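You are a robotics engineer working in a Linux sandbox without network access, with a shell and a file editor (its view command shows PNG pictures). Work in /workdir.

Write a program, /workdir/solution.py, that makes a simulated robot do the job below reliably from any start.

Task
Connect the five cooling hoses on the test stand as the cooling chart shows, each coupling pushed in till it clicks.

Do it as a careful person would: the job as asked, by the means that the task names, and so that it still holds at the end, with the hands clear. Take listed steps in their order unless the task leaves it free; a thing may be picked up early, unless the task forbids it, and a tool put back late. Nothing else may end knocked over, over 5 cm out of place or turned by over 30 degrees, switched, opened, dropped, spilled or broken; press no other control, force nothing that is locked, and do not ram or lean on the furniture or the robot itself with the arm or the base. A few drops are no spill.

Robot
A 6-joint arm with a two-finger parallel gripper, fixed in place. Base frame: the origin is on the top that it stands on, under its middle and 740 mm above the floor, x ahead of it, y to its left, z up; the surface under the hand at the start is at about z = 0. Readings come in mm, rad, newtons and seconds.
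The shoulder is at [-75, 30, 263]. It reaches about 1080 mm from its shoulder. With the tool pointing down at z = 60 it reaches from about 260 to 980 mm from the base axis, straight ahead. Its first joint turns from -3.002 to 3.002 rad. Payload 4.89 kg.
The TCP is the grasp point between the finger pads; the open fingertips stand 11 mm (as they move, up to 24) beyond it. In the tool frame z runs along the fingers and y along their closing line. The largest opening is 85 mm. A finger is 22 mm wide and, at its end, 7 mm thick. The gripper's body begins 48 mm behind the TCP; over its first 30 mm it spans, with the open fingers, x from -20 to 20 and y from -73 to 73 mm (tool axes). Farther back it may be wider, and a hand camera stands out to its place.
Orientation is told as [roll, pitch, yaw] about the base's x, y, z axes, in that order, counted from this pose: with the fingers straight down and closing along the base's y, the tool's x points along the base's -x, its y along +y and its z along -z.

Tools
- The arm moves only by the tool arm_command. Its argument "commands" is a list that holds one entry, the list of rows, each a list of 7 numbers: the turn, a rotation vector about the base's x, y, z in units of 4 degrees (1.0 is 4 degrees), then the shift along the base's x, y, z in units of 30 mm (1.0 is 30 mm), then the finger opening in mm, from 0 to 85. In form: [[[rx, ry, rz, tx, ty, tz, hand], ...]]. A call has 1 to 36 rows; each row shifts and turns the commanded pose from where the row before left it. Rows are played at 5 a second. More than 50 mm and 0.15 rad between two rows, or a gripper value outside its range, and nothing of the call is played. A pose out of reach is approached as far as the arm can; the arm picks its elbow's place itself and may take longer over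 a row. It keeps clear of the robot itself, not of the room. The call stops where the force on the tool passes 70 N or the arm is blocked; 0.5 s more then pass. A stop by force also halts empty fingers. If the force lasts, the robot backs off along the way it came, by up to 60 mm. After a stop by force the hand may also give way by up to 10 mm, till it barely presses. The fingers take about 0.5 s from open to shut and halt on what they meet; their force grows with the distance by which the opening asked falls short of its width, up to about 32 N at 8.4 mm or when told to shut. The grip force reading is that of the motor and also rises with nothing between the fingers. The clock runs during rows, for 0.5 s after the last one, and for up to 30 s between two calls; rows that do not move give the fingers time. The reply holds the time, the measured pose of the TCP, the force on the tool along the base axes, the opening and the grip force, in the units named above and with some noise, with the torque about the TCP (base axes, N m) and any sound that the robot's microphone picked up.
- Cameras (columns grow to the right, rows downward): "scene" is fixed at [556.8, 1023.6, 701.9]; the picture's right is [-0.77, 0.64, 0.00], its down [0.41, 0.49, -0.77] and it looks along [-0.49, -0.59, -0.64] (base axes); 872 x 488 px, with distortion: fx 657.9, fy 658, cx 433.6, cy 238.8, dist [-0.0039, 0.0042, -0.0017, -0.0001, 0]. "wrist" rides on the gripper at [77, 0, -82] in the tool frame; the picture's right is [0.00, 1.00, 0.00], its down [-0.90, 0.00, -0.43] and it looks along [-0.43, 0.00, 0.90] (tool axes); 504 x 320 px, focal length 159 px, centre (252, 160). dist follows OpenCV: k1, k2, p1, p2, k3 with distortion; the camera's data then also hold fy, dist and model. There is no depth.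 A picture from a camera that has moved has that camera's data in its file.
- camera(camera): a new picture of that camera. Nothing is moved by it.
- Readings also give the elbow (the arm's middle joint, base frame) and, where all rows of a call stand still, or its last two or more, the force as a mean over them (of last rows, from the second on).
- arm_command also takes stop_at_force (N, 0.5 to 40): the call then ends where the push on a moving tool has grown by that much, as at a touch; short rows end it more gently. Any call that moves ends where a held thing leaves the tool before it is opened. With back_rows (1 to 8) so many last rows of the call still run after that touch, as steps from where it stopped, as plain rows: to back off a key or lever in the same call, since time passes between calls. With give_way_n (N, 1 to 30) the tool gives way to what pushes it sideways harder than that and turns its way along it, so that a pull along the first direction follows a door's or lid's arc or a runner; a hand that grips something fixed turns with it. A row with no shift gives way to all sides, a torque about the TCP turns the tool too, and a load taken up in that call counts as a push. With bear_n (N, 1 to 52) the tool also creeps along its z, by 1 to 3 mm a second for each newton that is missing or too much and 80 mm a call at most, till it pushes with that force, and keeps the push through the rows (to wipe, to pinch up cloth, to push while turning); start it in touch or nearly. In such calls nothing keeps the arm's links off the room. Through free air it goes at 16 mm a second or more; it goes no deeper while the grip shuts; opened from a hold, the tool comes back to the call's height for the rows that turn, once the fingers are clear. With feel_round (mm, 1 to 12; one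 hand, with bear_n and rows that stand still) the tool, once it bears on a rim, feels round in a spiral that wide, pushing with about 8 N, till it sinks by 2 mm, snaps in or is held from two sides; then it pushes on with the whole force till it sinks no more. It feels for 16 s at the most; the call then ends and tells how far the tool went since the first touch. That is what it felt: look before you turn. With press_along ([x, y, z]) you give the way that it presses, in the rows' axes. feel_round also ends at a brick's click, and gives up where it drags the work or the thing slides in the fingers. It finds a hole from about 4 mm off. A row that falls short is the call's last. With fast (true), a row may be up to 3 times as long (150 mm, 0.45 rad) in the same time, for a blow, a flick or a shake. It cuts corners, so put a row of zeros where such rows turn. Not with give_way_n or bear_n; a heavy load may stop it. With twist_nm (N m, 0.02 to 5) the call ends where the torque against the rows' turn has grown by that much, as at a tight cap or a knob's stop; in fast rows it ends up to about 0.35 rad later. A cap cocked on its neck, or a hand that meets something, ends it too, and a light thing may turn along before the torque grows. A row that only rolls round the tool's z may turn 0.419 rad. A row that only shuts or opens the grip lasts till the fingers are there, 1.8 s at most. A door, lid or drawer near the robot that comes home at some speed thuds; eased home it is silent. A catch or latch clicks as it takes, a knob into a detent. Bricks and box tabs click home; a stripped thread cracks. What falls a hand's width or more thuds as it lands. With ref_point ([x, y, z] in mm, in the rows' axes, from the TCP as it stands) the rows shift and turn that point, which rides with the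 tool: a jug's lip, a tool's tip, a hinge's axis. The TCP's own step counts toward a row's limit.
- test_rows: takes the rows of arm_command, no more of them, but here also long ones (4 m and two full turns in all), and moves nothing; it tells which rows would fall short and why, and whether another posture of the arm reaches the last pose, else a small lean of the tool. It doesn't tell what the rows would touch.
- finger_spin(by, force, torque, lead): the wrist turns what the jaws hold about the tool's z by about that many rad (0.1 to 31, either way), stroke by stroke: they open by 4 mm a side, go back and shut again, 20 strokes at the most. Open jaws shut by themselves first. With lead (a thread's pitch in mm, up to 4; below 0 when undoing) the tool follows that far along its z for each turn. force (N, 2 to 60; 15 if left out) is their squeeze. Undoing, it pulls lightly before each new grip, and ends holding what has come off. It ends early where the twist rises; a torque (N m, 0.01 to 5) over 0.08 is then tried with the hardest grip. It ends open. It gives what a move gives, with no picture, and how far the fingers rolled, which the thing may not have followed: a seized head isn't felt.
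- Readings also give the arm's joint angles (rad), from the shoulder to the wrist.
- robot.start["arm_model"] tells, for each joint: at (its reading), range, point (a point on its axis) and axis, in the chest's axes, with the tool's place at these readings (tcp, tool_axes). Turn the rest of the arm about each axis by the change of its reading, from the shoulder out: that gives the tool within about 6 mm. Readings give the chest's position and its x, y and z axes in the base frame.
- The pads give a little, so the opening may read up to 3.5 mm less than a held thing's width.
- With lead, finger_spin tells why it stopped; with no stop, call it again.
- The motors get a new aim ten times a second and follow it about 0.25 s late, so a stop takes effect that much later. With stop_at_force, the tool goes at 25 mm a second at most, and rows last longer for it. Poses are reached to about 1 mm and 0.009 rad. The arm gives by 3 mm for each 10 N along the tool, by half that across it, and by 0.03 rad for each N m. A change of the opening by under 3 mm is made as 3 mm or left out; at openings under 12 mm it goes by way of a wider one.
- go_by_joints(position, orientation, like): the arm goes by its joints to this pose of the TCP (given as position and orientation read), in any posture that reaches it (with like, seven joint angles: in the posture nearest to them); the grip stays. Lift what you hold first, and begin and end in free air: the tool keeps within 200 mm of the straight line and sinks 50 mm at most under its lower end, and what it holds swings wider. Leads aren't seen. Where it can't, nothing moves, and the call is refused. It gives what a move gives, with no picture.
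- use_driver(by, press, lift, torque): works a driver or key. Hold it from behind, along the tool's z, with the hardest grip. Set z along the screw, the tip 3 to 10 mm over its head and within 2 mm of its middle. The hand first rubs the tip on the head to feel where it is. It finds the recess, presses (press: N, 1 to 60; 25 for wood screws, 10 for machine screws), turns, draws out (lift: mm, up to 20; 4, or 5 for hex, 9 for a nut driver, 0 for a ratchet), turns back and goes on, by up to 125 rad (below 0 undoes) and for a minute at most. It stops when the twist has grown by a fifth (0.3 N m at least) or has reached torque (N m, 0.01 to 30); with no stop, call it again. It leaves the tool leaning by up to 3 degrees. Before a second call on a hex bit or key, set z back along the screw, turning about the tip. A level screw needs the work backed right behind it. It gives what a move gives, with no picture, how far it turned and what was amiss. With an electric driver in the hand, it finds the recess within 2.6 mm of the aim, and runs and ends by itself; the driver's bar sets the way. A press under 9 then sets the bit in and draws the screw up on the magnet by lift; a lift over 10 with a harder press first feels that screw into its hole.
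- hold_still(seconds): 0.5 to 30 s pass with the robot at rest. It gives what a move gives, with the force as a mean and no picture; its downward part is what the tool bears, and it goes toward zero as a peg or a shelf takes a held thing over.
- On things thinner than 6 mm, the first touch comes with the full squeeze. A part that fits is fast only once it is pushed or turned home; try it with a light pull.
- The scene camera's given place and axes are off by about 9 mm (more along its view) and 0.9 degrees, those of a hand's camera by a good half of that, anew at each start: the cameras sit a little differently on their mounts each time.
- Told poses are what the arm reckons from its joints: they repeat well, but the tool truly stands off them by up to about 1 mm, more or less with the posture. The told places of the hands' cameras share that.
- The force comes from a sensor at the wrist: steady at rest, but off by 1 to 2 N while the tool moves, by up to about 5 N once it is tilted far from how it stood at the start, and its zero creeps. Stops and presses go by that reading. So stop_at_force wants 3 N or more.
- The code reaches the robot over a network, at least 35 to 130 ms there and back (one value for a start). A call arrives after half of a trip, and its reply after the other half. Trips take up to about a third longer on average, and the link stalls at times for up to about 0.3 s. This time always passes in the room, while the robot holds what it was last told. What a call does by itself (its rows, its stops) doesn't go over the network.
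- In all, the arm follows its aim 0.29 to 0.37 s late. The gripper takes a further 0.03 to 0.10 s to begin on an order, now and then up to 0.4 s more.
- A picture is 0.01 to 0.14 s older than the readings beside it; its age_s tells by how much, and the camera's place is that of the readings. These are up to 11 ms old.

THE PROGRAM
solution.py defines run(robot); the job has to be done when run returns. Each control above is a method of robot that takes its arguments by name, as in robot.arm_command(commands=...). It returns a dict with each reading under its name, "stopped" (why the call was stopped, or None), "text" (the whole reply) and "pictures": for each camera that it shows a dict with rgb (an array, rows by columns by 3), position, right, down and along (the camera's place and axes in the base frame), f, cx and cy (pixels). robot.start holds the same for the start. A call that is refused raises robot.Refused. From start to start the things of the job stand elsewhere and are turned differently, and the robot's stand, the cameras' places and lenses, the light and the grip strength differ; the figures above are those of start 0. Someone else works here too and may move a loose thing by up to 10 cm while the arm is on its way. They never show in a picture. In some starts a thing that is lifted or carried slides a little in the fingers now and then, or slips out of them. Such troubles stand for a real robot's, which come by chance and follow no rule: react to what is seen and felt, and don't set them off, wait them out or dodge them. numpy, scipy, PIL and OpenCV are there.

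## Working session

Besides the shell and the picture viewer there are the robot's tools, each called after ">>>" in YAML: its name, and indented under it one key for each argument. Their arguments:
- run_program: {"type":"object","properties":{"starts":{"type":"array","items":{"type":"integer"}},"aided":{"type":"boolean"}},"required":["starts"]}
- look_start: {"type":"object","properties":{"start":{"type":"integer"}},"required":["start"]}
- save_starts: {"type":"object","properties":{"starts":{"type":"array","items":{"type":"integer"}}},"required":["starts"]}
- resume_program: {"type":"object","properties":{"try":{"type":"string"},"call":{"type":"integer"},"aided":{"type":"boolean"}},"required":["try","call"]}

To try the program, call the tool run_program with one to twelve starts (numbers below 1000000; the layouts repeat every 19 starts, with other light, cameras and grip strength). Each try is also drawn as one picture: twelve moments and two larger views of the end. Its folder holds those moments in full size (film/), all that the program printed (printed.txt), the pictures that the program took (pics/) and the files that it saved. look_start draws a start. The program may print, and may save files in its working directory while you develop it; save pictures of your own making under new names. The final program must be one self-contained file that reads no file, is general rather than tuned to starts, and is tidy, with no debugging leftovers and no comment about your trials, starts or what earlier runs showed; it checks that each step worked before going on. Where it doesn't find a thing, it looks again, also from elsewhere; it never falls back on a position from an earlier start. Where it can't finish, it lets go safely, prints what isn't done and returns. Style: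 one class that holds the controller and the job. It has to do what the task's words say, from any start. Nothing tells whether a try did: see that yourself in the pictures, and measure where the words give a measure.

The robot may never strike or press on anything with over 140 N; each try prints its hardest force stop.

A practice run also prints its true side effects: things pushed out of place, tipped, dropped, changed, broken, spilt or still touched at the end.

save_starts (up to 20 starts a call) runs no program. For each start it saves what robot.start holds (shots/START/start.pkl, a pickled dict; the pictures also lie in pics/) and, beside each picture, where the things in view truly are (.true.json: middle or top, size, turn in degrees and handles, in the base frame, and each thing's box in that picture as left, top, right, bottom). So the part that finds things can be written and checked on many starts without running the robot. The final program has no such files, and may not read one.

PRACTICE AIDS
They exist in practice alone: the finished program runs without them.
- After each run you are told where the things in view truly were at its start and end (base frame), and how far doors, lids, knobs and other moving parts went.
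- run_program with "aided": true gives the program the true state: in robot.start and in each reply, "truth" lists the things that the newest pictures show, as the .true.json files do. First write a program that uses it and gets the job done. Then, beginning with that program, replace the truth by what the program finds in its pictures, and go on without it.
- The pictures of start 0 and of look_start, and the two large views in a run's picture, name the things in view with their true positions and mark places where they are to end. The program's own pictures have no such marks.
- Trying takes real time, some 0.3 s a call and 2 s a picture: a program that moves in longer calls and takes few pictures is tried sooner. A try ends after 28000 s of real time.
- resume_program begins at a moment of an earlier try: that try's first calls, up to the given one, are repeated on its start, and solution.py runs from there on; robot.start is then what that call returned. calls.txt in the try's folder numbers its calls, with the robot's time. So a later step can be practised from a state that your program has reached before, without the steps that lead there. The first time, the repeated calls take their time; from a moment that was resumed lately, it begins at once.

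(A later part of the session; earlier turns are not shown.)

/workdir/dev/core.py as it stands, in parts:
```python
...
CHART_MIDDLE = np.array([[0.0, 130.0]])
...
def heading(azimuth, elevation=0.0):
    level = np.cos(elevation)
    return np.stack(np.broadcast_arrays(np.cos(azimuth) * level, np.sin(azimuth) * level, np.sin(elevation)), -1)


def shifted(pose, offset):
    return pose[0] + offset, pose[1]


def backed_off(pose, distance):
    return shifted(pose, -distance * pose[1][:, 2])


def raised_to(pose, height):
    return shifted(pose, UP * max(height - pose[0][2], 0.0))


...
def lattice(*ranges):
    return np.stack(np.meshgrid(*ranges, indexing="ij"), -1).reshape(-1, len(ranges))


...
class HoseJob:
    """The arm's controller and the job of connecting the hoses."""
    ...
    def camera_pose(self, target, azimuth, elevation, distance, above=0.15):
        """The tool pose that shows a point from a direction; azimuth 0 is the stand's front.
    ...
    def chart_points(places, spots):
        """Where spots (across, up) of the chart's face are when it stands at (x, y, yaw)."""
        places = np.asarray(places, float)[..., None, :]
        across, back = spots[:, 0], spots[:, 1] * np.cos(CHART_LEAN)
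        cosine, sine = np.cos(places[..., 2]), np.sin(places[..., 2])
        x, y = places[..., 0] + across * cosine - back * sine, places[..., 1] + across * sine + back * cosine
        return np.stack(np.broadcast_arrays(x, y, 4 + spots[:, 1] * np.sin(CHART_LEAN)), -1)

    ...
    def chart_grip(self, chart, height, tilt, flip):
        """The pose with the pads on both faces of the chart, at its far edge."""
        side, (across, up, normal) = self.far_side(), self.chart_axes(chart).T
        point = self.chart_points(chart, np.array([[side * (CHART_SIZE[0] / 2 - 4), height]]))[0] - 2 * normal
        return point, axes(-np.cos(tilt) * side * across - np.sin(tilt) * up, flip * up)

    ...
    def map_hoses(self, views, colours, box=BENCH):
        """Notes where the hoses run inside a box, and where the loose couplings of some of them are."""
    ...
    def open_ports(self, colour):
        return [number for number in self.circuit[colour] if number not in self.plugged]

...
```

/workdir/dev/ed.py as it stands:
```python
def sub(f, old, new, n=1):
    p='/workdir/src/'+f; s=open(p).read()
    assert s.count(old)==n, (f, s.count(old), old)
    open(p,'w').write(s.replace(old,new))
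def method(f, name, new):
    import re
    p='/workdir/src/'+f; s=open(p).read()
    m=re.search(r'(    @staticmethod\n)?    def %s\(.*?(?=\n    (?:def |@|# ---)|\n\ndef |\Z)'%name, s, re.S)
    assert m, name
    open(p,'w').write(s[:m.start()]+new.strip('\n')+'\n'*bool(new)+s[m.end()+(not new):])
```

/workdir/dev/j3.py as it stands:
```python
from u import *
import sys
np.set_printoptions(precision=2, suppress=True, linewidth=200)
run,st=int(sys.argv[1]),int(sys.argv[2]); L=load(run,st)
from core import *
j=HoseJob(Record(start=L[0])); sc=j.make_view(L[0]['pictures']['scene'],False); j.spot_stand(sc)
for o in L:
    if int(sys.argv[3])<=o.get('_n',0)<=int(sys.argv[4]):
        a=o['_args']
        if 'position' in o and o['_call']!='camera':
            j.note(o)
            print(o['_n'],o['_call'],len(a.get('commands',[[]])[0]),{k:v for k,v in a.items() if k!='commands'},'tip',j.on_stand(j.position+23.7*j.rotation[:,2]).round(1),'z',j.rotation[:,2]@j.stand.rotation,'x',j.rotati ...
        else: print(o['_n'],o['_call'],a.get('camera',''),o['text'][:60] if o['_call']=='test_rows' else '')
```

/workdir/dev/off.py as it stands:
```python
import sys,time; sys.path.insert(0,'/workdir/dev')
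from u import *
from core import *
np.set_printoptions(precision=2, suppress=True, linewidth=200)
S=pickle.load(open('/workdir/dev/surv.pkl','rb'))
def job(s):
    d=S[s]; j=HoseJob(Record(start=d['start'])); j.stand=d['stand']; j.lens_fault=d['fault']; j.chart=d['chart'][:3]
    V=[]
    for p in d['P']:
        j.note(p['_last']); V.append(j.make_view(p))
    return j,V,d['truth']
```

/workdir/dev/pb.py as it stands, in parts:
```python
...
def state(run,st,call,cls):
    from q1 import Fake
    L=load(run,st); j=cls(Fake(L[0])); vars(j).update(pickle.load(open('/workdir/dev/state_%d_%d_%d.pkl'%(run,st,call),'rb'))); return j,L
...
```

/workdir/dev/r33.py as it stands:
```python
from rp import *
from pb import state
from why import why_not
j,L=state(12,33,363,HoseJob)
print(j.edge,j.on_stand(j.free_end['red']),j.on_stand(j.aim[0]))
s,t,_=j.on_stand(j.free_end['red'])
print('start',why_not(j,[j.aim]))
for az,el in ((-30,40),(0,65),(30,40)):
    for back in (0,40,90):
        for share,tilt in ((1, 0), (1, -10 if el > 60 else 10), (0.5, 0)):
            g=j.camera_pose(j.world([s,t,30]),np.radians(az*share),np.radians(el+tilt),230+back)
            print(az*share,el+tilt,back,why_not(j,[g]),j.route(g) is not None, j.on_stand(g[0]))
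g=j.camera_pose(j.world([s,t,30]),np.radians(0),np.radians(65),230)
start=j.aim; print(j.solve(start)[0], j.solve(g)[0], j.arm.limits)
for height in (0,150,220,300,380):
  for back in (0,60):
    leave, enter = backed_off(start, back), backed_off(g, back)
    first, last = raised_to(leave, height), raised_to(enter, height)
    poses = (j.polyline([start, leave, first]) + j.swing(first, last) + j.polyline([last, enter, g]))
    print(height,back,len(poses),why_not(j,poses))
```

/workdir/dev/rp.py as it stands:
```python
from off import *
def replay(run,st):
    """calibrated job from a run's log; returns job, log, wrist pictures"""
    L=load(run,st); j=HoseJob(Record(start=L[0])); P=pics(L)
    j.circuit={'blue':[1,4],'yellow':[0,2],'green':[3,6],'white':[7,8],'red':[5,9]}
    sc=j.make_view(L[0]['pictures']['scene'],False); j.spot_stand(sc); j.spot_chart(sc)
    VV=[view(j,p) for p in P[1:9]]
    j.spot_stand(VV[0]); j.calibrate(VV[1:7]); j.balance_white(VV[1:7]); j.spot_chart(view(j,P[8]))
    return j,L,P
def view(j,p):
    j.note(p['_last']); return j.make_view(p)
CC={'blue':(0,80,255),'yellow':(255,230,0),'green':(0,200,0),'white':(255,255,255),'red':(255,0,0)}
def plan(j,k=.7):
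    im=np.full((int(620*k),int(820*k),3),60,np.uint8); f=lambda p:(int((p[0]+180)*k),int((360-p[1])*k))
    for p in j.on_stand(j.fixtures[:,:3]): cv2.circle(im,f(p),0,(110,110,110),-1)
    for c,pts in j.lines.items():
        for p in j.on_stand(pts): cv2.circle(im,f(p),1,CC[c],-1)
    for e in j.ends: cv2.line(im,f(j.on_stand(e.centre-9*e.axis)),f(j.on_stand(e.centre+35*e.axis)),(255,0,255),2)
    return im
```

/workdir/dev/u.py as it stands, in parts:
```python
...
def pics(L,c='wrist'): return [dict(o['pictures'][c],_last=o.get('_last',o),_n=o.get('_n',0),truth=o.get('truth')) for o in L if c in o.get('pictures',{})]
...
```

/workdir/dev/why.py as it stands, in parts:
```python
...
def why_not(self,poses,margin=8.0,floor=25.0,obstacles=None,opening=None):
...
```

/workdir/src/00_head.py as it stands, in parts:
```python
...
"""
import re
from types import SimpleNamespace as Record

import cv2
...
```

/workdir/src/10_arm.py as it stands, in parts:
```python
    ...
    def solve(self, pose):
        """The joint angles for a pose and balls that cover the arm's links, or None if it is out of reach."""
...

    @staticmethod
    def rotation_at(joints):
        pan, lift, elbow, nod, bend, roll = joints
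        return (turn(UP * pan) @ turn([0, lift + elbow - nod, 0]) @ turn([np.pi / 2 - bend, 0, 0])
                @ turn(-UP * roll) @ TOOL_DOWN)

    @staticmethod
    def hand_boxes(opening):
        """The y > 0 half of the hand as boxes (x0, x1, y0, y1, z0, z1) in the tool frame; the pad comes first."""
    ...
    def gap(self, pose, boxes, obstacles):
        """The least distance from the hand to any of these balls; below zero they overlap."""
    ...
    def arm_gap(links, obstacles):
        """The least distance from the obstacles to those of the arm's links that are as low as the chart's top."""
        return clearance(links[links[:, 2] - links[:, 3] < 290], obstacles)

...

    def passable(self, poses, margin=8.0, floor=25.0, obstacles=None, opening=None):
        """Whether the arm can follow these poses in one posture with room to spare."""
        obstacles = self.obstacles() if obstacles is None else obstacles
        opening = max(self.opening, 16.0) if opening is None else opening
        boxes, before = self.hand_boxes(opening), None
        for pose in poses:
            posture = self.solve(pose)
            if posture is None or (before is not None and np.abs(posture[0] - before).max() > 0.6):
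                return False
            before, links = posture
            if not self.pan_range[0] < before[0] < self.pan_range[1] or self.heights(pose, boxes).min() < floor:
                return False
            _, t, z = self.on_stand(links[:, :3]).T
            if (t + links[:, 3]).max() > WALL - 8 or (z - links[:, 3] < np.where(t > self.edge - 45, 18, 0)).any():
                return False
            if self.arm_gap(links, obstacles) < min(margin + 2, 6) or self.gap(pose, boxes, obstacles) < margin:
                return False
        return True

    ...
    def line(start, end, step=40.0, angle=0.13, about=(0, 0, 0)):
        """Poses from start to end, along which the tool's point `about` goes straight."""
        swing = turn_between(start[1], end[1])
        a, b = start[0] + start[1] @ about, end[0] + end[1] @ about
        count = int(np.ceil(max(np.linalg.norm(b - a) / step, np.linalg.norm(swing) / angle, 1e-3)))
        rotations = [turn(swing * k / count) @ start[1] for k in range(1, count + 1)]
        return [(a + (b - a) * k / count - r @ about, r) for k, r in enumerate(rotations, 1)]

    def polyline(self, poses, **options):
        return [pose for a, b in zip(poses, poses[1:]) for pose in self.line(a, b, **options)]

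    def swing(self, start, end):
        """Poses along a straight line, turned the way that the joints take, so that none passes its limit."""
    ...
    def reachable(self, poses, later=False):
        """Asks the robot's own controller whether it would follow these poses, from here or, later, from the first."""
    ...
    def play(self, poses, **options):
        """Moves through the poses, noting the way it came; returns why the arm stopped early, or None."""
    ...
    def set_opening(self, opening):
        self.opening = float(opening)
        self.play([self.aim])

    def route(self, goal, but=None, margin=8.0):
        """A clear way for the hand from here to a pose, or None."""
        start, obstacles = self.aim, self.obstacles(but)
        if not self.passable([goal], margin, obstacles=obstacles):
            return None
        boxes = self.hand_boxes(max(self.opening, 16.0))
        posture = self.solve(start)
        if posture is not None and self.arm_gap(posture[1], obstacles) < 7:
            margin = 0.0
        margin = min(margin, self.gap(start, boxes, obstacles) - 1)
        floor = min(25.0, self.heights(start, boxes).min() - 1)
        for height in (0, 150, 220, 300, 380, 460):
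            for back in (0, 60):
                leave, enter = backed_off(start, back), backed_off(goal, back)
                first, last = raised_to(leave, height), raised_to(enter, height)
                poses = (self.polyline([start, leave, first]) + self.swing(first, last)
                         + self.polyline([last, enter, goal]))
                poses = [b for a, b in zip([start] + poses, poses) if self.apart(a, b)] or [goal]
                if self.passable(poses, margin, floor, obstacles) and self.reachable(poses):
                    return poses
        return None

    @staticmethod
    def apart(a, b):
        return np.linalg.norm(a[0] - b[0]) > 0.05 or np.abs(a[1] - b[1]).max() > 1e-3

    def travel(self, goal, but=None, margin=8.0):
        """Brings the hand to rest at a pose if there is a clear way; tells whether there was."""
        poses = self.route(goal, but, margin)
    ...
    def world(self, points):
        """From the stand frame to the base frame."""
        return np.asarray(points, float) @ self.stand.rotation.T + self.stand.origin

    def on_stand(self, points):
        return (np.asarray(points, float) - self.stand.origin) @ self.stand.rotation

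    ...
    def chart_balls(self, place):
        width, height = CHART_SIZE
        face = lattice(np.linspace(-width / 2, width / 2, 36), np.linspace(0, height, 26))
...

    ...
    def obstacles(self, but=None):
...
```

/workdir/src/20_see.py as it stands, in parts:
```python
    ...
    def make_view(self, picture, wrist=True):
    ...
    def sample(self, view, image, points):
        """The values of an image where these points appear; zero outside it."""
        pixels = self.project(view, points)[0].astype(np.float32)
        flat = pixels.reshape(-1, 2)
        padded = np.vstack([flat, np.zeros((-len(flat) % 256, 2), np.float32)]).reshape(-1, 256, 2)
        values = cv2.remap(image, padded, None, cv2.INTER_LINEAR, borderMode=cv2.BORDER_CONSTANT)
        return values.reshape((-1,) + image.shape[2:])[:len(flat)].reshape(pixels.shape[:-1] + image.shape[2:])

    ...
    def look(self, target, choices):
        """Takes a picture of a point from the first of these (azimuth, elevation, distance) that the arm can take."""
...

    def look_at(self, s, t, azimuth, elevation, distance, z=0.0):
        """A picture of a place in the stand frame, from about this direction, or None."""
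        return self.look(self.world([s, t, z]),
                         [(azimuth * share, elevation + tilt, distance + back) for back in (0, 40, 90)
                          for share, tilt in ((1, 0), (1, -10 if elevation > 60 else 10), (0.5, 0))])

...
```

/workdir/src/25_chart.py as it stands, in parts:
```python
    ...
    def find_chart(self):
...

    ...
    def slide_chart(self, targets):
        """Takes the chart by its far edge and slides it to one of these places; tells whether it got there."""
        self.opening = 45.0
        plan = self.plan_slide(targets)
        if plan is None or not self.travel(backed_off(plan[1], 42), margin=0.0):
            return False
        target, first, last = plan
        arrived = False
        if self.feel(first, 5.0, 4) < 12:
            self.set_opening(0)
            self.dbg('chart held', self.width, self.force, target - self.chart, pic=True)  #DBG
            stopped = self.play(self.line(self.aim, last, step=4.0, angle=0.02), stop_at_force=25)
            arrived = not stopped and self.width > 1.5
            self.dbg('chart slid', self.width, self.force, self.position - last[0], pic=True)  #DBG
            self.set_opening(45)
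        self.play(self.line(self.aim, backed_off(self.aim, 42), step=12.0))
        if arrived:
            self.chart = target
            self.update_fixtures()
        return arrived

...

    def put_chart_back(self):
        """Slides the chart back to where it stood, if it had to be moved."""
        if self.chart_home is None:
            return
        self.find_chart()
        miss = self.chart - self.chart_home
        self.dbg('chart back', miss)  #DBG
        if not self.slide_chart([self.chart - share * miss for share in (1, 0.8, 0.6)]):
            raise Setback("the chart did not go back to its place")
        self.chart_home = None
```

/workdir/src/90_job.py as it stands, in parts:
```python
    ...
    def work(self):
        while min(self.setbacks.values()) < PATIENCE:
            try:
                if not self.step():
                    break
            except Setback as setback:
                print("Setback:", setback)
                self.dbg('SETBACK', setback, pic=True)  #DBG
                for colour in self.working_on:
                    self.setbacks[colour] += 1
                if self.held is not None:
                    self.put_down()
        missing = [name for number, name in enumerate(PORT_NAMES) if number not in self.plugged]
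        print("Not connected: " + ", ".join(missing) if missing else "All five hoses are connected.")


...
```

```bash
cd /workdir; export PYTHONPATH=dev:$PYTHONPATH; cat > dev/q4.py <<'E'
from rp import *
from pb import state
from why import why_not
from collections import Counter
for st,call in ((32,504),(36,507)):
    j,L=state(12,st,call,HoseJob); j.opening=45.
    miss=j.chart-j.chart_home
    print(st,miss,j.chart)
    for share in (1,.8,.65,.5,.35):
        target=j.chart-share*miss
        afterward = np.vstack([j.mount, j.chart_balls(target)]); C=Counter(); ok=[]
        for grip in lattice([62, 54, 75, 95, 125], [0.56, 0.6, 0.52, 0.64, 0.48, 0.7, 0.42], [1, -1]):
            first, last = j.chart_grip(j.chart, *grip), j.chart_grip(target, *grip)
            come, leave = backed_off(first, 42), backed_off(last, 42)
            way = j.polyline([come, first, last, leave], step=20.0)
            r=(why_not(j,[come,first],0.,12.),why_not(j,[last,leave],0.,12.,afterward),why_not(j,way,0.,12.,j.mount))
            if r==('ok',)*3: ok.append((grip,round(j.arm_gap(j.solve(last)[1],afterward)),j.route(come,margin=0.) is not None))
            else: C[tuple(x[:4] for x in r)]+=1
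        print(share,np.linalg.norm(np.diff(j.chart_points(np.array([target,j.chart_home]),CHART_MIDDLE),axis=0)).round(),ok,C.most_common(4))
j,L=state(12,36,16,HoseJob)
print(why_not(j,[j.aim]),j.opening,np.degrees(j.pan_range))
j.opening=45.; print(why_not(j,[j.aim]))
E
python3 dev/q4.py; python3 dev/j3.py 12 36 12 22 | cut -c1-200
```

```text
32 [42.58 -4.22 -0.28] [433.45  -0.67  -0.07]
1 0.0 [(array([62.  ,  0.56,  1.  ]), 8, True), (array([62.  ,  0.56, -1.  ]), 8, False), (array([62. ,  0.6,  1. ]), 8, False), (array([62. ,  0.6, -1. ]), 8, False), (array([62.  ,  0.52,  1.  ]), 8, True), (array([62.  ,  0.64, -1.  ]), 7, False), (array([54.  ,  0.56,  1.  ]), 8, True), (array([54. ,  0.6,  1. ]), 8, False), (array([54.  ,  0.52,  1.  ]), 8, True), (array([54.  ,  0.64, -1.  ]), 7, False), (array([54. ,  0.7, -1. ]), 7, True), (array([75.  ,  0.56,  1.  ]), 8, True), (array([75.  ,  0.56, -1.  ]), 8, False), (array([75.  ,  0.52,  1.  ]), 8, True), (array([75.  ,  0.52, -1.  ]), 8, True)] [(('ok', 'wall', 'wall'), 22), (('link', 'ok', 'ok'), 10), (('floo', 'floo', 'floo'), 5), (('link', 'floo', 'floo'), 4)]
0.8 12.0 [(array([62.  ,  0.56,  1.  ]), 7, True), (array([62.  ,  0.56, -1.  ]), 7, False), (array([62. ,  0.6,  1. ]), 7, False), (array([62. ,  0.6, -1. ]), 7, False), (array([62.  ,  0.64, -1.  ]), 6, False), (array([62. ,  0.7, -1. ]), 6, True), (array([54.  ,  0.56,  1.  ]), 7, True), (array([54. ,  0.6,  1. ]), 7, False), (array([54.  ,  0.64, -1.  ]), 6, False), (array([54. ,  0.7, -1. ]), 6, True), (array([75.  ,  0.56,  1.  ]), 7, True), (array([75.  ,  0.56, -1.  ]), 7, False), (array([75. ,  0.6,  1. ]), 7, False), (array([75. ,  0.6, -1. ]), 7, False), (array([75.  ,  0.52,  1.  ]), 8, True), (array([75.  ,  0.52, -1.  ]), 8, True), (array([75.  ,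  0.64, -1.  ]), 6, False), (array([75. ,  0.7, -1. ]), 6, True), (array([95.  ,  0.56,  1.  ]), 7, True), (array([95.  ,  0.56, -1.  ]), 7, False), (array([95. ,  0.6,  1. ]), 7, True), (array([95. ,  0.6, -1. ]), 7, False), (array([95.  ,  0.52,  1.  ]), 8, True), (array([95.  ,  0.52, -1.  ]), 8, False), (array([95.  ,  0.64,  1.  ]), 7, False), (array([95.  ,  0.64, -1.  ]), 7, False), (array([95. ,  0.7, -1. ]), 7, False), (array([125.  ,   0.56,   1.  ]), 8, False), (array([125.  ,   0.56,  -1.  ]), 8, False), (array([125.  ,   0.52,   1.  ]), 8, False), (array([125.  ,   0.52,  -1.  ]), 8, False)] [(('link', 'link', 'ok'), 13), (('hand', 'hand', 'ok'), 7), (('floo', 'floo', 'floo'), 5), (('link', 'floo', 'floo'), 4)]
0.65 21.0 [(array([62. ,  0.6,  1. ]), 6, False), (array([62. ,  0.6, -1. ]), 6, False), (array([62.  ,  0.64, -1.  ]), 6, False), (array([62. ,  0.7, -1. ]), 5, True), (array([54.  ,  0.64, -1.  ]), 6, False), (array([54. ,  0.7, -1. ]), 5, True), (array([75. ,  0.6,  1. ]), 6, False), (array([75. ,  0.6, -1. ]), 6, False), (array([75.  ,  0.64, -1.  ]), 6, False), (array([75. ,  0.7, -1. ]), 5, True), (array([95.  ,  0.56,  1.  ]), 7, True), (array([95.  ,  0.56, -1.  ]), 7, False), (array([95. ,  0.6,  1. ]), 6, True), (array([95. ,  0.6, -1. ]), 6, False), (array([95.  ,  0.64,  1.  ]), 6, False), (array([95.  ,  0.64, -1.  ]), 6, False), (array([95. ,  0.7, -1. ]), 6, False), (array([125.  ,   0.56,   1.  ]), 7, False), (array([125.  ,   0.56,  -1.  ]), 7, False), (array([125. ,   0.6,   1. ]), 7, True), (array([125. ,   0.6,  -1. ]), 7, False), (array([125.  ,   0.52,   1.  ]), 7, False), (array([125.  ,   0.52,  -1.  ]), 7, False), (array([125.  ,   0.64,  -1.  ]), 6, False), (array([125. ,   0.7,  -1. ]), 88, False)] [(('link', 'link', 'ok'),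 15), (('ok', 'link', 'ok'), 12), (('hand', 'hand', 'ok'), 9), (('floo', 'floo', 'floo'), 5)]
0.5 30.0 [(array([62.  ,  0.64, -1.  ]), 6, False), (array([62. ,  0.7, -1. ]), 5, True), (array([54.  ,  0.64, -1.  ]), 6, False), (array([54. ,  0.7, -1. ]), 5, True), (array([75. ,  0.6,  1. ]), 6, False), (array([75. ,  0.6, -1. ]), 6, False), (array([75.  ,  0.64, -1.  ]), 5, False), (array([75. ,  0.7, -1. ]), 5, True), (array([95. ,  0.6,  1. ]), 6, True), (array([95. ,  0.6, -1. ]), 6, False), (array([95.  ,  0.64,  1.  ]), 5, False), (array([95.  ,  0.64, -1.  ]), 5, False), (array([95. ,  0.7, -1. ]), 5, False), (array([125.  ,   0.56,   1.  ]), 6, False), (array([125.  ,   0.56,  -1.  ]), 6, False), (array([125. ,   0.6,   1. ]), 6, True), (array([125. ,   0.6,  -1. ]), 6, False), (array([125.  ,   0.64,  -1.  ]), 6, False), (array([125. ,   0.7,  -1. ]), 5, False)] [(('ok', 'link', 'ok'), 18), (('link', 'link', 'ok'), 15), (('hand', 'hand', 'ok'), 9), (('floo', 'floo', 'floo'), 5)]
0.35 40.0 [(array([62.  ,  0.64, -1.  ]), 6, False), (array([62. ,  0.7, -1. ]), 5, True), (array([54.  ,  0.64, -1.  ]), 6, False), (array([54. ,  0.7, -1. ]), 5, True), (array([75. ,  0.6,  1. ]), 6, False), (array([75. ,  0.6, -1. ]), 6, False), (array([75.  ,  0.64, -1.  ]), 5, False), (array([75. ,  0.7, -1. ]), 4, True), (array([95. ,  0.6,  1. ]), 6, True), (array([95. ,  0.6, -1. ]), 6, False), (array([95.  ,  0.64,  1.  ]), 5, False), (array([95.  ,  0.64, -1.  ]), 5, False), (array([95. ,  0.7, -1. ]), 4, False), (array([125.  ,   0.56,   1.  ]), 6, False), (array([125.  ,   0.56,  -1.  ]), 6, False), (array([125. ,   0.6,   1. ]), 6, True), (array([125. ,   0.6,  -1. ]), 6, False), (array([125.  ,   0.64,  -1.  ]), 5, False), (array([125. ,   0.7,  -1. ]), 5, False)] [(('ok', 'link',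 'ok'), 18), (('link', 'link', 'ok'), 15), (('hand', 'hand', 'ok'), 9), (('floo', 'floo', 'floo'), 5)]
36 [33.88 -0.63 -0.02] [441.38  16.77   0.  ]
1 0.0 [(array([62. ,  0.6,  1. ]), 6, False), (array([62. ,  0.6, -1. ]), 6, False), (array([62.  ,  0.64, -1.  ]), 5, False), (array([62. ,  0.7, -1. ]), 5, False), (array([54. ,  0.6,  1. ]), 6, False), (array([54.  ,  0.64, -1.  ]), 6, False), (array([54. ,  0.7, -1. ]), 5, False), (array([75. ,  0.6,  1. ]), 6, False), (array([75. ,  0.6, -1. ]), 6, False), (array([75.  ,  0.64, -1.  ]), 5, False), (array([75. ,  0.7, -1. ]), 5, False), (array([95.  ,  0.56,  1.  ]), 6, False), (array([95.  ,  0.56, -1.  ]), 6, False), (array([95. ,  0.6,  1. ]), 6, False), (array([95. ,  0.6, -1. ]), 6, False), (array([95.  ,  0.64,  1.  ]), 5, False), (array([95.  ,  0.64, -1.  ]), 5, False), (array([95. ,  0.7, -1. ]), 5, False), (array([125.  ,   0.56,   1.  ]), 6, False), (array([125.  ,   0.56,  -1.  ]), 6, False), (array([125. ,   0.6,   1. ]), 6, False), (array([125. ,   0.6,  -1. ]), 6, False), (array([125.  ,   0.64,  -1.  ]), 5, False), (array([125. ,   0.7,  -1. ]), 5, False)] [(('link', 'link', 'ok'), 22), (('hand', 'hand', 'ok'), 9), (('link', 'floo', 'floo'), 7), (('link', 'ok', 'ok'), 4)]
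0.8 7.0 [(array([62. ,  0.6,  1. ]), 7, False), (array([62. ,  0.6, -1. ]), 7, False), (array([62.  ,  0.64, -1.  ]), 6, False), (array([62. ,  0.7, -1. ]), 5, False), (array([54. ,  0.6,  1. ]), 7, False), (array([54.  ,  0.64, -1.  ]), 6, False), (array([54. ,  0.7, -1. ]), 5, False), (array([75. ,  0.6,  1. ]), 6, False), (array([75. ,  0.6, -1. ]), 6, False), (array([75.  ,  0.64, -1.  ]), 6, False), (array([75. ,  0.7, -1. ]), 5, False), (array([95.  ,  0.56,  1.  ]), 7, False), (array([95.  ,  0.56, -1.  ]), 7, False), (array([95. ,  0.6,  1. ]), 6, False), (array([95. ,  0.6, -1. ]), 6, False), (array([95.  ,  0.64,  1.  ]), 6, False), (array([95.  ,  0.64, -1.  ]), 6, False), (array([95. ,  0.7, -1. ]), 5, False), (array([125.  ,   0.56,   1.  ]), 7, False), (array([125.  ,   0.56,  -1.  ]), 7, False), (array([125. ,   0.6,   1. ]), 6, False), (array([125. ,   0.6,  -1. ]), 6, False), (array([125.  ,   0.64,  -1.  ]), 6, False), (array([125. ,   0.7,  -1. ]), 5, False)] [(('link', 'link', 'ok'), 22), (('hand', 'hand', 'ok'), 9), (('link', 'floo', 'floo'), 7), (('link', 'ok', 'ok'), 4)]
0.65 12.0 [(array([62. ,  0.6,  1. ]), 7, False), (array([62. ,  0.6, -1. ]), 7, False), (array([62.  ,  0.64, -1.  ]), 6, False), (array([62. ,  0.7, -1. ]), 5, False), (array([54. ,  0.6,  1. ]), 7, False), (array([54.  ,  0.64, -1.  ]), 6, False), (array([54. ,  0.7, -1. ]), 5, False), (array([75. ,  0.6,  1. ]), 7, False), (array([75. ,  0.6, -1. ]), 7, False), (array([75.  ,  0.64, -1.  ]), 6, False), (array([75. ,  0.7, -1. ]), 5, False), (array([95.  ,  0.56,  1.  ]), 7, False), (array([95.  ,  0.56, -1.  ]), 7, False), (array([95. ,  0.6,  1. ]), 7, False), (array([95. ,  0.6, -1. ]), 7, False), (array([95.  ,  0.64,  1.  ]), 6, False), (array([95.  ,  0.64, -1.  ]), 6, False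), (array([95. ,  0.7, -1. ]), 5, False), (array([125.  ,   0.56,   1.  ]), 7, False), (array([125.  ,   0.56,  -1.  ]), 7, False), (array([125. ,   0.6,   1. ]), 6, False), (array([125. ,   0.6,  -1. ]), 6, False), (array([125.  ,   0.64,  -1.  ]), 6, False), (array([125. ,   0.7,  -1. ]), 5, False)] [(('link', 'link', 'ok'), 20), (('hand', 'hand', 'ok'), 9), (('link', 'floo', 'floo'), 7), (('link', 'ok', 'ok'), 6)]
0.5 18.0 [(array([62. ,  0.6,  1. ]), 8, False), (array([62. ,  0.6, -1. ]), 8, False), (array([62.  ,  0.64, -1.  ]), 7, False), (array([62. ,  0.7, -1. ]), 6, False), (array([54. ,  0.6,  1. ]), 8, False), (array([54.  ,  0.64, -1.  ]), 7, False), (array([54. ,  0.7, -1. ]), 6, False), (array([75. ,  0.6,  1. ]), 7, False), (array([75. ,  0.6, -1. ]), 7, False), (array([75.  ,  0.64, -1.  ]), 6, False), (array([75. ,  0.7, -1. ]), 5, False), (array([95.  ,  0.56,  1.  ]), 8, False), (array([95.  ,  0.56, -1.  ]), 8, False), (array([95. ,  0.6,  1. ]), 7, False), (array([95. ,  0.6, -1. ]), 7, False), (array([95.  ,  0.64,  1.  ]), 6, False), (array([95.  ,  0.64, -1.  ]), 6, False), (array([95. ,  0.7, -1. ]), 5, False), (array([125.  ,   0.56,   1.  ]), 7, False), (array([125.  ,   0.56,  -1.  ]), 7, False), (array([125. ,   0.6,   1. ]), 7, False), (array([125. ,   0.6,  -1. ]), 7, False), (array([125.  ,   0.64,  -1.  ]), 6, False), (array([125. ,   0.7,  -1. ]), 6, False)] [(('link', 'link', 'ok'), 17), (('link', 'ok', 'ok'), 9), (('hand', 'hand', 'ok'), 9), (('link', 'floo', 'floo'), 7)]
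0.35 23.0 [(array([62. ,  0.6,  1. ]), 8, False), (array([62. ,  0.6, -1. ]), 8, False), (array([62.  ,  0.64, -1.  ]), 7, False), (array([62. ,  0.7, -1. ]), 6, False), (array([54. ,  0.6,  1. ]), 8, False), (array([54.  ,  0.64, -1.  ]), 7, False), (array([54. ,  0.7, -1. ]), 6, False), (array([75. ,  0.6,  1. ]), 8, False), (array([75. ,  0.6, -1. ]), 8, False), (array([75.  ,  0.64, -1.  ]), 7, False), (array([75. ,  0.7, -1. ]), 6, False), (array([95.  ,  0.56,  1.  ]), 8, False), (array([95.  ,  0.56, -1.  ]), 8, False), (array([95. ,  0.6,  1. ]), 7, False), (array([95. ,  0.6, -1. ]), 7, False), (array([95.  ,  0.64,  1.  ]), 7, False), (array([95.  ,  0.64, -1.  ]), 7, False), (array([95. ,  0.7, -1. ]), 6, False), (array([125.  ,   0.56,   1.  ]), 8, False), (array([125.  ,   0.56,  -1.  ]), 8, False), (array([125. ,   0.6,   1. ]), 7, False), (array([125. ,   0.6,  -1. ]), 7, False), (array([125.  ,   0.64,  -1.  ]), 6, False), (array([125. ,   0.7,  -1. ]), 6, False)] [(('link', 'link', 'ok'), 17), (('link', 'ok', 'ok'), 9), (('hand', 'hand', 'ok'), 9), (('link', 'floo', 'floo'), 7)]
ok 85.0 [-180.  180.]
ok
12 arm_command 8 {'stop_at_force': 25} tip [431.2 249.4  45.2] z [-0.83 -0.28 -0.48] x [-0.56  0.42  0.72] F [-1.8  2.   2. ] w 3.3 None
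13 camera scene 
14 arm_command 1 {} tip [431.9 248.8  44.6] z [-0.83 -0.28 -0.49] x [-0.56  0.42  0.71] F [-0.5  0.8 -0.1] w 44.9 None
15 arm_command 4 {} tip [466.8 260.6  65.5] z [-0.83 -0.28 -0.49] x [-0.56  0.42  0.71] F [-1.2  0.9 -0.2] w 44.9 None
16 camera scene 
17 camera scene 
18 test_rows  every row is in reach
19 arm_command 15 {} tip [385.2 187.2 301.4] z [-0.65  0.45 -0.62] x [-0.5   0.35  0.79] F [-0.2  0.7 -0.5] w 84.7 None
20 camera wrist 
21 test_rows  every row is in reach
22 arm_command 13 {} tip [ 208.  -205.9  245.2] z [-0.    0.88 -0.47] x [-0.01  0.47  0.88] F [ 1.5 -0.6 -1.5] w 84.7 None
```

```bash
cd /workdir; export PYTHONPATH=dev:$PYTHONPATH; cat > dev/q5.py <<'E'
from rp import *
from pb import state
from why import why_not
j,L=state(12,36,16,HoseJob)
g=j.camera_pose(j.world([209,20,80]),0,np.radians(45),400)
start=j.aim; print(why_not(j,[g]),j.arm_gap(j.solve(start)[1],j.obstacles()))
for height in (0,150,220,300,380):
  for back in (0,60):
    leave, enter = backed_off(start, back), backed_off(g, back)
    first, last = raised_to(leave, height), raised_to(enter, height)
    poses = (j.polyline([start, leave, first]) + j.swing(first, last) + j.polyline([last, enter, g]))
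    print(height,back,len(poses),why_not(j,poses,0.),[round(j.arm_gap(j.solve(p)[1],j.obstacles())) if j.solve(p) and j.arm_gap(j.solve(p)[1],j.obstacles())<999 else None for p in poses[:12]])
E
python3 dev/q5.py
```

```text
ok 9.349933589723506
0 0 19 ok [9, 9, 8, 6, 5, 5, 8, 205, 205, 220, 248, 286]
0 60 23 link17:-4@0 [-4, None, None, 5, 9, 6, 5, 5, 264, 258, 260, 274]
150 0 20 link16:1@5 [9, 10, 9, 5, 3, 2, 255, 252, 243, 240, 250, 273]
150 60 24 link17:-4@0 [-4, None, None, None, 8, 8, 5, 3, 293, 287, None, None]
220 0 22 link16:0@6 [9, 10, 9, 8, 8, 3, 1, 246, None, None, None, None]
220 60 25 link17:-4@0 [-4, None, None, None, None, None, 7, 3, 2, None, None, None]
300 0 25 link16:0@8 [9, 10, 9, 8, 8, 7, 8, 3, 0, None, None, None]
300 60 27 link17:-4@0 [-4, None, None, None, None, None, None, None, 8, 3, None, None]
380 0 29 ik@7 [9, 10, 9, 8, 7, 7, 8, None, None, 4, None, None]
380 60 31 link17:-4@0 [-4, None, None, None, None, None, None, None, None, None, None, None]
```

```bash
cd /workdir; for f in runs/0{08,09,10,11,12}_*/dbg.txt; do grep -B2 SETBACK $f | grep -v '^--' | cut -c1-130 | grep -v "chart did not go" | grep SETBACK | sed "s|^|$(dirname $f | sed s,runs/,,) |"; done | awk '{k=$1" "$4" "$5" "$6" "$7" "$8" "$9; if(k!=p)print; p=k}' | head -70; ls runs | cut -c1-3 | uniq -c
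```

```text
010_start0 [154|252] SETBACK the green coupling did not click into LOWER OUT 
010_start0 [249|433] SETBACK no clear way to carry the blue hose 
010_start0 [294|492] SETBACK the hand cannot get at WATER FLOW 
010_start0 [367|571] SETBACK no clear way to carry the blue hose 
010_start0 [482|722] SETBACK the hand cannot get at WATER FLOW 
010_start0 [638|953] SETBACK no clear way to carry the yellow hose 
010_start0 [753|1107] SETBACK the blue coupling is not where it was seen 
010_start0 [807|1170] SETBACK the hand cannot get at METER OUT 
010_start0 [940|1360] SETBACK the white coupling did not click into INVERTER OUT 
010_start0 [1212|1765] SETBACK no clear way to carry the yellow hose 
010_start0 [1347|1877] SETBACK no clear way to push the red coupling 
010_start0 [1421|1966] SETBACK no clear way to carry the yellow hose 
010_start0 [1480|2047] SETBACK the hand cannot get at METER OUT 
010_start0 [1682|2361] SETBACK the yellow coupling did not click into LOWER IN 
010_start0 [1735|2451] SETBACK no clear way to carry the yellow hose 
010_start13 [41|47] SETBACK a move ended early (stopped in row 8: the arm was blocked (upper arm on something outside); the commanded pose is 
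011_start0 [59|130] SETBACK a move ended early (it fell short) 
011_start13 [511|733] SETBACK did not find the chart 
011_start14 [122|182] SETBACK the blue coupling did not click into WATER FLOW 
011_start14 [765|1149] SETBACK no clear way to push the blue coupling 
011_start14 [932|1456] SETBACK found no coupling that can be taken 
011_start2 [5|13] SETBACK the hand cannot get at the chart 
011_start4 [493|771] SETBACK found no coupling that can be taken 
011_start6 [205|361] SETBACK no clear way to push the green coupling 
011_start6 [933|848] SETBACK a move ended early (it fell short) 
012_start20 [473|650] SETBACK the white coupling slipped out of the fingers 
012_start22 [527|666] SETBACK the white coupling did not click into INVERTER OUT 
012_start36 [16|19] SETBACK did not make out the ports 
      1 002
      1 003
      1 004
      1 005
      1 006
      6 007
     12 008
      2 009
      4 010
     12 011
     12 012grep: runs/008_*/dbg.txt: No such file or directory
grep: runs/009_*/dbg.txt: No such file or directory
```

```bash
cd /workdir; export PYTHONPATH=dev:$PYTHONPATH; cp -r src dev/src_v4; python3 - <<'E'
from ed import *
sub('20_see.py','''        padded = np.vstack([flat, np.zeros((-len(flat) % 256, 2), np.float32)]).reshape(-1, 256, 2)''',
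'''        padded = np.vstack([flat, np.zeros((256 - len(flat) % 256, 2), np.float32)]).reshape(-1, 256, 2)''')
sub('20_see.py','''        return self.look(self.world([s, t, z]),
                         [(azimuth * share, elevation + tilt, distance + back) for back in (0, 40, 90)
                          for share, tilt in ((1, 0), (1, -10 if elevation > 60 else 10), (0.5, 0))])''',
'''        steps = ((1, 0), (1, -10 if elevation > 60 else 10), (0.5, 0), (1, (75 - elevation) * 0.7))
        return self.look(self.world([s, t, z]), [(azimuth * share, elevation + tilt, distance + back)
                                                 for back in (0, 40, 90) for share, tilt in steps])''')
sub('10_arm.py','''    def passable(self, poses, margin=8.0, floor=25.0, obstacles=None, opening=None):
        """Whether the arm can follow these poses in one posture with room to spare."""
''','''    def passable(self, poses, margin=8.0, floor=25.0, obstacles=None, opening=None, arm_margin=6.0):
        """Whether the arm can follow these poses in one posture with room to spare."""
''')
sub('10_arm.py','''            if self.arm_gap(links, obstacles) < min(margin + 2, 6) or self.gap(pose, boxes, obstacles) < margin:
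''','''            if self.arm_gap(links, obstacles) < min(margin + 2, arm_margin) or self.gap(pose, boxes, obstacles) < margin:
''')
method('10_arm.py','route','''
    def route(self, goal, but=None, margin=8.0):
        """A clear way for the hand from here to a pose, or None. Out of a tight place it may be as tight as that."""
        start, obstacles = self.aim, self.obstacles(but)
        if not self.passable([goal], margin, obstacles=obstacles):
            return None
        boxes, posture = self.hand_boxes(max(self.opening, 16.0)), self.solve(start)
        arm_room = np.inf if posture is None else self.arm_gap(posture[1], obstacles)
        limits = {"margin": min(margin, self.gap(start, boxes, obstacles) - 1), "obstacles": obstacles,
                  "floor": min(25.0, self.heights(start, boxes).min() - 1),
                  "arm_margin": 6.0 if arm_room > 15 else min(2.0, arm_room - 1)}

        def stages():
            heights = (0, 150, 220, 300, 380, 460)
            yield from ((height, backed_off(start, back), backed_off(goal, back)) for height in heights for back in (0, 60))
            asides = (shifted(start, 50 * way) for way in heading(np.arange(8) * np.pi / 4))
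            aside = next((pose for pose in asides if self.passable(
                self.polyline([start, pose, raised_to(pose, 220)], step=20.0), **limits)), start)
            yield from ((height, aside, backed_off(goal, back)) for height in heights for back in (0, 60))

        for height, leave, enter in stages():
            first, last = raised_to(leave, height), raised_to(enter, height)
            poses = self.polyline([start, leave, first]) + self.swing(first, last) + self.polyline([last, enter, goal])
            poses = [b for a, b in zip([start] + poses, poses) if self.apart(a, b)] or [goal]
            if self.passable(poses, **limits) and self.reachable(poses):
                return poses
        return None
''')
sub('25_chart.py','stop_at_force=25)','stop_at_force=9)')
method('25_chart.py','put_chart_back','''
    def chart_astray(self):
        """Whether the chart stands well away from where it was found."""
        if self.chart_home is None:
            return False
        self.find_chart()
        now, home = self.chart_points([self.chart, self.chart_home], CHART_MIDDLE)
        self.dbg('chart back', self.chart - self.chart_home, np.linalg.norm(now - home))  #DBG
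        return np.linalg.norm(now - home) > 40

    def put_chart_back(self):
        """Slides the chart back, as far as the upper arm leaves room for it, if it had to be moved far."""
        for _ in range(3):
            if not self.chart_astray():
                return
            self.slide_chart([self.chart + share * (self.chart_home - self.chart) for share in (0.75, 0.6, 0.9, 0.45)])
        if self.chart_astray():
            print("The chart is not back in its place.")
''')
E
cat >> dev/wrap.py <<'E'
FAULTS = 0
_carry = HoseJob.carry
def _faulty(self, poses):
    r = self.robot
    if FAULTS and hasattr(r, 'lines'):
        if 'rng' not in vars(r):
            r.rng = np.random.default_rng(int(np.asarray(r.start['pictures']['scene']['rgb']).sum())); r.faults = 0
        if r.faults < FAULTS and len(poses) > 4 and r.rng.random() < 0.002 * len(poses) + 0.02:
            r.faults += 1; k = int(r.rng.integers(1, len(poses)))
            self.play(poses[:k]); self.set_opening(26); self.set_opening(0)
            self.dbg('FAULT', self.held.colour, len(self.open_ports(self.held.colour)), k, len(poses), self.on_stand(self.position).round(), self.width)
            return _carry(self, [self.aim])
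    return _carry(self, poses)
HoseJob.carry = _faulty
E
./build.sh; python3 dev/r33.py | head -30 | cut -c1-60; cat > dev/q5.py <<'E'
from rp import *
from pb import state
j,L=state(12,36,16,HoseJob)
g=j.camera_pose(j.world([209,20,80]),0,np.radians(45),400)
print(j.route(g) is not None)
v=j.make_view(pics(L)[3]); print(j.map_hoses([],['red']), j.map_hoses([v],['red']))
E
python3 dev/q5.py
```

```text
-216.0 [ 308. -151.    0.] [430.22 -92.04  76.1 ]
start ok
-30 40 0 ok False [ 242.05 -264.18   75.61]
-30 50 0 ok False [ 247.   -255.59   97.66]
-15.0 40 0 ok True [ 273.59 -277.39   75.61]
-30 40 40 ok False [ 226.72 -290.71  101.32]
-30 50 40 ok False [ 234.15 -277.86  128.3 ]
-15.0 40 40 ok True [ 265.65 -306.99  101.32]
-30 40 90 ok False [ 207.57 -323.88  133.46]
-30 50 90 ok False [ 218.08 -305.69  166.61]
-15.0 40 90 ok False [ 255.74 -343.98  133.46]
0 65 0 ok True [ 307.47 -250.44  126.69]
0 55 0 ok True [ 307.47 -265.72  107.96]
0.0 65 0 ok True [ 307.47 -250.44  126.69]
0 65 40 ok True [ 307.47 -267.35  162.95]
0 55 40 ok True [ 307.47 -288.67  140.72]
0.0 65 40 ok True [ 307.47 -267.35  162.95]
0 65 90 ok True [ 307.47 -288.48  208.26]
0 55 90 ok True [ 307.47 -317.34  181.68]
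0.0 65 90 ok True [ 307.47 -288.48  208.26]
30 40 0 ik@0 False [ 373.04 -264.71   75.61]
30 50 0 ik@0 False [ 368.08 -256.12   97.66]
15.0 40 0 ik@0 False [ 341.39 -277.66   75.61]
30 40 40 ik@0 False [ 388.36 -291.24  101.32]
30 50 40 ik@0 False [ 380.94 -278.39  128.3 ]
15.0 40 40 ik@0 False [ 349.32 -307.26  101.32]
30 40 90 ik@0 False [ 407.51 -324.41  133.46]
30 50 90 ik@0 False [ 397.01 -306.22  166.61]
15.0 40 90 ik@0 False [ 359.23 -344.26  133.46]
[-0.89  1.41  0.52  0.44  1.03  0.04] [-1.12  0.85  1.18  1.
True
[] []
```

```bash
cd /workdir; export PYTHONPATH=dev:$PYTHONPATH; python3 - <<'E'
from ed import *
method('10_arm.py','route','''
    def route(self, goal, but=None, margin=8.0):
        """A clear way for the hand from here to a pose, or None. Out of a tight place it may be as tight as that."""
        start, obstacles = self.aim, self.obstacles(but)
        if not self.passable([goal], margin, obstacles=obstacles):
            return None
        boxes, posture = self.hand_boxes(max(self.opening, 16.0)), self.solve(start)
        room = self.gap(start, boxes, obstacles)
        arm_room = np.inf if posture is None else self.arm_gap(posture[1], obstacles)
        limits = {"margin": min(margin, room - 1), "floor": min(25.0, self.heights(start, boxes).min() - 1),
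                  "obstacles": obstacles, "arm_margin": 6.0 if arm_room > 15 else min(2.0, arm_room - 1)}
        heights = (0, 150, 220, 300, 380, 460)
        stages = [(height, backed_off(start, back), backed_off(goal, back)) for height in heights for back in (0, 60)]
        if min(room, arm_room) < 24:
            stages += [(height, shifted(start, 50 * heading(way * np.pi / 4)), goal)
                       for height in heights[:4] for way in range(8)]
        for height, leave, enter in stages:
            first, last = raised_to(leave, height), raised_to(enter, height)
            poses = self.polyline([start, leave, first]) + self.swing(first, last) + self.polyline([last, enter, goal])
            poses = [b for a, b in zip([start] + poses, poses) if self.apart(a, b)] or [goal]
            if self.passable(poses, **limits) and self.reachable(poses):
                return poses
        return None
''')
E
./build.sh; time python3 dev/r33.py | head -12 | cut -c1-60;  python3 dev/q5.py
```

```text
-216.0 [ 308. -151.    0.] [430.22 -92.04  76.1 ]
start ok
-30 40 0 ok False [ 242.05 -264.18   75.61]
-30 50 0 ok False [ 247.   -255.59   97.66]
-15.0 40 0 ok False [ 273.59 -277.39   75.61]
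-30 40 40 ok False [ 226.72 -290.71  101.32]
-30 50 40 ok False [ 234.15 -277.86  128.3 ]
-15.0 40 40 ok False [ 265.65 -306.99  101.32]
-30 40 90 ok False [ 207.57 -323.88  133.46]
-30 50 90 ok False [ 218.08 -305.69  166.61]
-15.0 40 90 ok False [ 255.74 -343.98  133.46]
0 65 0 ok False [ 307.47 -250.44  126.69]
True
[] []
real	0m3.611s
user	0m3.265s
sys	0m0.587s
```

```bash
cd /workdir; export PYTHONPATH=dev:$PYTHONPATH; python3 - <<'E'
from ed import *
sub('10_arm.py','''        if min(room, arm_room) < 24:
''','''        if not self.passable(self.line(start, raised_to(start, 300)), **limits):
''')
sub('10_arm.py','''        room = self.gap(start, boxes, obstacles)
        arm_room = np.inf if posture is None else self.arm_gap(posture[1], obstacles)
        limits = {"margin": min(margin, room - 1), "floor": min(25.0, self.heights(start, boxes).min() - 1),
                  "obstacles": obstacles, "arm_margin": 6.0 if arm_room > 15 else min(2.0, arm_room - 1)}
''','''        arm_room = np.inf if posture is None else self.arm_gap(posture[1], obstacles)
        limits = {"margin": min(margin, self.gap(start, boxes, obstacles) - 1), "obstacles": obstacles,
                  "floor": min(25.0, self.heights(start, boxes).min() - 1),
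                  "arm_margin": 6.0 if arm_room > 15 else min(2.0, arm_room - 1)}
''')
E
./build.sh; time python3 dev/r33.py | head -12 | cut -c1-60;  python3 dev/q5.py
```

```text
-216.0 [ 308. -151.    0.] [430.22 -92.04  76.1 ]
start ok
-30 40 0 ok False [ 242.05 -264.18   75.61]
-30 50 0 ok False [ 247.   -255.59   97.66]
-15.0 40 0 ok False [ 273.59 -277.39   75.61]
-30 40 40 ok False [ 226.72 -290.71  101.32]
-30 50 40 ok False [ 234.15 -277.86  128.3 ]
-15.0 40 40 ok False [ 265.65 -306.99  101.32]
-30 40 90 ok False [ 207.57 -323.88  133.46]
-30 50 90 ok False [ 218.08 -305.69  166.61]
-15.0 40 90 ok True [ 255.74 -343.98  133.46]
0 65 0 ok False [ 307.47 -250.44  126.69]
False
[] []
real	0m7.880s
user	0m7.712s
sys	0m0.402s
```

```bash
cd /workdir; export PYTHONPATH=dev:$PYTHONPATH; python3 - <<'E'
from ed import *
sub('00_head.py','import re\n','import re\nfrom itertools import islice, product\n')
method('10_arm.py','route','''
    def clear_ways(self, start, goal, limits):
        """Ways between two poses that keep these limits: out of the one and up, across, and down into the other."""
        def exits(pose, height, sidesteps):
            asides = [pose, backed_off(pose, 60)] + [shifted(pose, 50 * heading(way)) for way in sidesteps]
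            ways = [[pose] + self.polyline([pose, aside, raised_to(aside, height)]) for aside in asides]
            return [way for way in ways if self.passable(way[1:], **limits)]

        for sidesteps, height in product(([], np.arange(8) * np.pi / 4), (0, 150, 220, 300, 380, 460)):
            for leave, enter in product(exits(start, height, sidesteps), exits(goal, height, [])):
                across = self.swing(leave[-1], enter[-1])
                if self.passable(leave[-1:] + across, **limits):
                    poses = leave + across + enter[::-1]
                    yield [b for a, b in zip(poses, poses[1:]) if self.apart(a, b)] or [goal]

    def route(self, goal, but=None, margin=8.0):
        """A clear way for the hand from here to a pose, or None. Out of a tight place it may be as tight as that."""
        start, obstacles = self.aim, self.obstacles(but)
        if not self.passable([goal], margin, obstacles=obstacles):
            return None
        boxes, posture = self.hand_boxes(max(self.opening, 16.0)), self.solve(start)
        arm_room = np.inf if posture is None else self.arm_gap(posture[1], obstacles)
        limits = {"margin": min(margin, self.gap(start, boxes, obstacles) - 1), "obstacles": obstacles,
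                  "floor": min(25.0, self.heights(start, boxes).min() - 1),
                  "arm_margin": 6.0 if arm_room > 15 else min(2.0, arm_room - 1)}
        return next(filter(self.reachable, islice(self.clear_ways(start, goal, limits), 16)), None)
''')
E
./build.sh; time python3 dev/r33.py | head -22 | cut -c1-60;  python3 dev/q5.py
```

```text
-216.0 [ 308. -151.    0.] [430.22 -92.04  76.1 ]
start ok
-30 40 0 ok False [ 242.05 -264.18   75.61]
-30 50 0 ok False [ 247.   -255.59   97.66]
-15.0 40 0 ok True [ 273.59 -277.39   75.61]
-30 40 40 ok False [ 226.72 -290.71  101.32]
-30 50 40 ok False [ 234.15 -277.86  128.3 ]
-15.0 40 40 ok True [ 265.65 -306.99  101.32]
-30 40 90 ok False [ 207.57 -323.88  133.46]
-30 50 90 ok False [ 218.08 -305.69  166.61]
-15.0 40 90 ok True [ 255.74 -343.98  133.46]
0 65 0 ok True [ 307.47 -250.44  126.69]
0 55 0 ok True [ 307.47 -265.72  107.96]
0.0 65 0 ok True [ 307.47 -250.44  126.69]
0 65 40 ok True [ 307.47 -267.35  162.95]
0 55 40 ok True [ 307.47 -288.67  140.72]
0.0 65 40 ok True [ 307.47 -267.35  162.95]
0 65 90 ok True [ 307.47 -288.48  208.26]
0 55 90 ok True [ 307.47 -317.34  181.68]
0.0 65 90 ok True [ 307.47 -288.48  208.26]
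30 40 0 ik@0 False [ 373.04 -264.71   75.61]
30 50 0 ik@0 False [ 368.08 -256.12   97.66]
True
[] []
real	0m9.010s
user	0m7.839s
sys	0m1.390s
```

```bash
cd /workdir; export PYTHONPATH=dev:$PYTHONPATH; python3 - <<'E'
from ed import *
method('10_arm.py','clear_ways','''
    def clear_ways(self, start, goal, limits):
        """Ways between two poses that keep these limits: out of the one and up, across, and down into the other."""
        def exits(pose, height, sidesteps):
            asides = [pose, backed_off(pose, 60)] + [shifted(pose, 50 * heading(way)) for way in sidesteps]
            ways = [self.moving(pose, self.polyline([pose, aside, raised_to(aside, height)])) for aside in asides]
            return [way for way in ways if self.passable(way, **limits)]

        for sidesteps, height in product(([], np.arange(8) * np.pi / 4), (0, 150, 220, 300, 380, 460)):
            for leave, enter in product(exits(start, height, sidesteps), exits(goal, height, [])):
                across = self.swing(([start] + leave)[-1], ([goal] + enter)[-1])
                if self.passable(leave[-1:] + across, **limits):
                    yield self.moving(start, leave + across + enter[::-1] + [goal]) or [goal]
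''')
method('10_arm.py','apart','''
    @staticmethod
    def moving(start, poses):
        """Those of the poses that differ from the one before."""
        return [b for a, b in zip([start] + poses, poses)
                if np.linalg.norm(a[0] - b[0]) > 0.05 or np.abs(a[1] - b[1]).max() > 1e-3]
''')
sub('90_job.py','''            except Setback as setback:
''','''            except (Setback, self.robot.Refused) as setback:
''')
E
grep -n "apart" src/*; sed -i 's/^FAULTS = 0/FAULTS = 2/' dev/wrap.py; ./build.sh; time python3 dev/r33.py | head -14 | cut -c1-60;  python3 dev/q5.py
```

```text
-216.0 [ 308. -151.    0.] [430.22 -92.04  76.1 ]
start ok
-30 40 0 ok False [ 242.05 -264.18   75.61]
-30 50 0 ok False [ 247.   -255.59   97.66]
-15.0 40 0 ok True [ 273.59 -277.39   75.61]
-30 40 40 ok False [ 226.72 -290.71  101.32]
-30 50 40 ok False [ 234.15 -277.86  128.3 ]
-15.0 40 40 ok True [ 265.65 -306.99  101.32]
-30 40 90 ok False [ 207.57 -323.88  133.46]
-30 50 90 ok False [ 218.08 -305.69  166.61]
-15.0 40 90 ok True [ 255.74 -343.98  133.46]
0 65 0 ok True [ 307.47 -250.44  126.69]
0 55 0 ok True [ 307.47 -265.72  107.96]
0.0 65 0 ok True [ 307.47 -250.44  126.69]
True
[] []
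real	0m7.413s
user	0m6.829s
sys	0m0.821s
```

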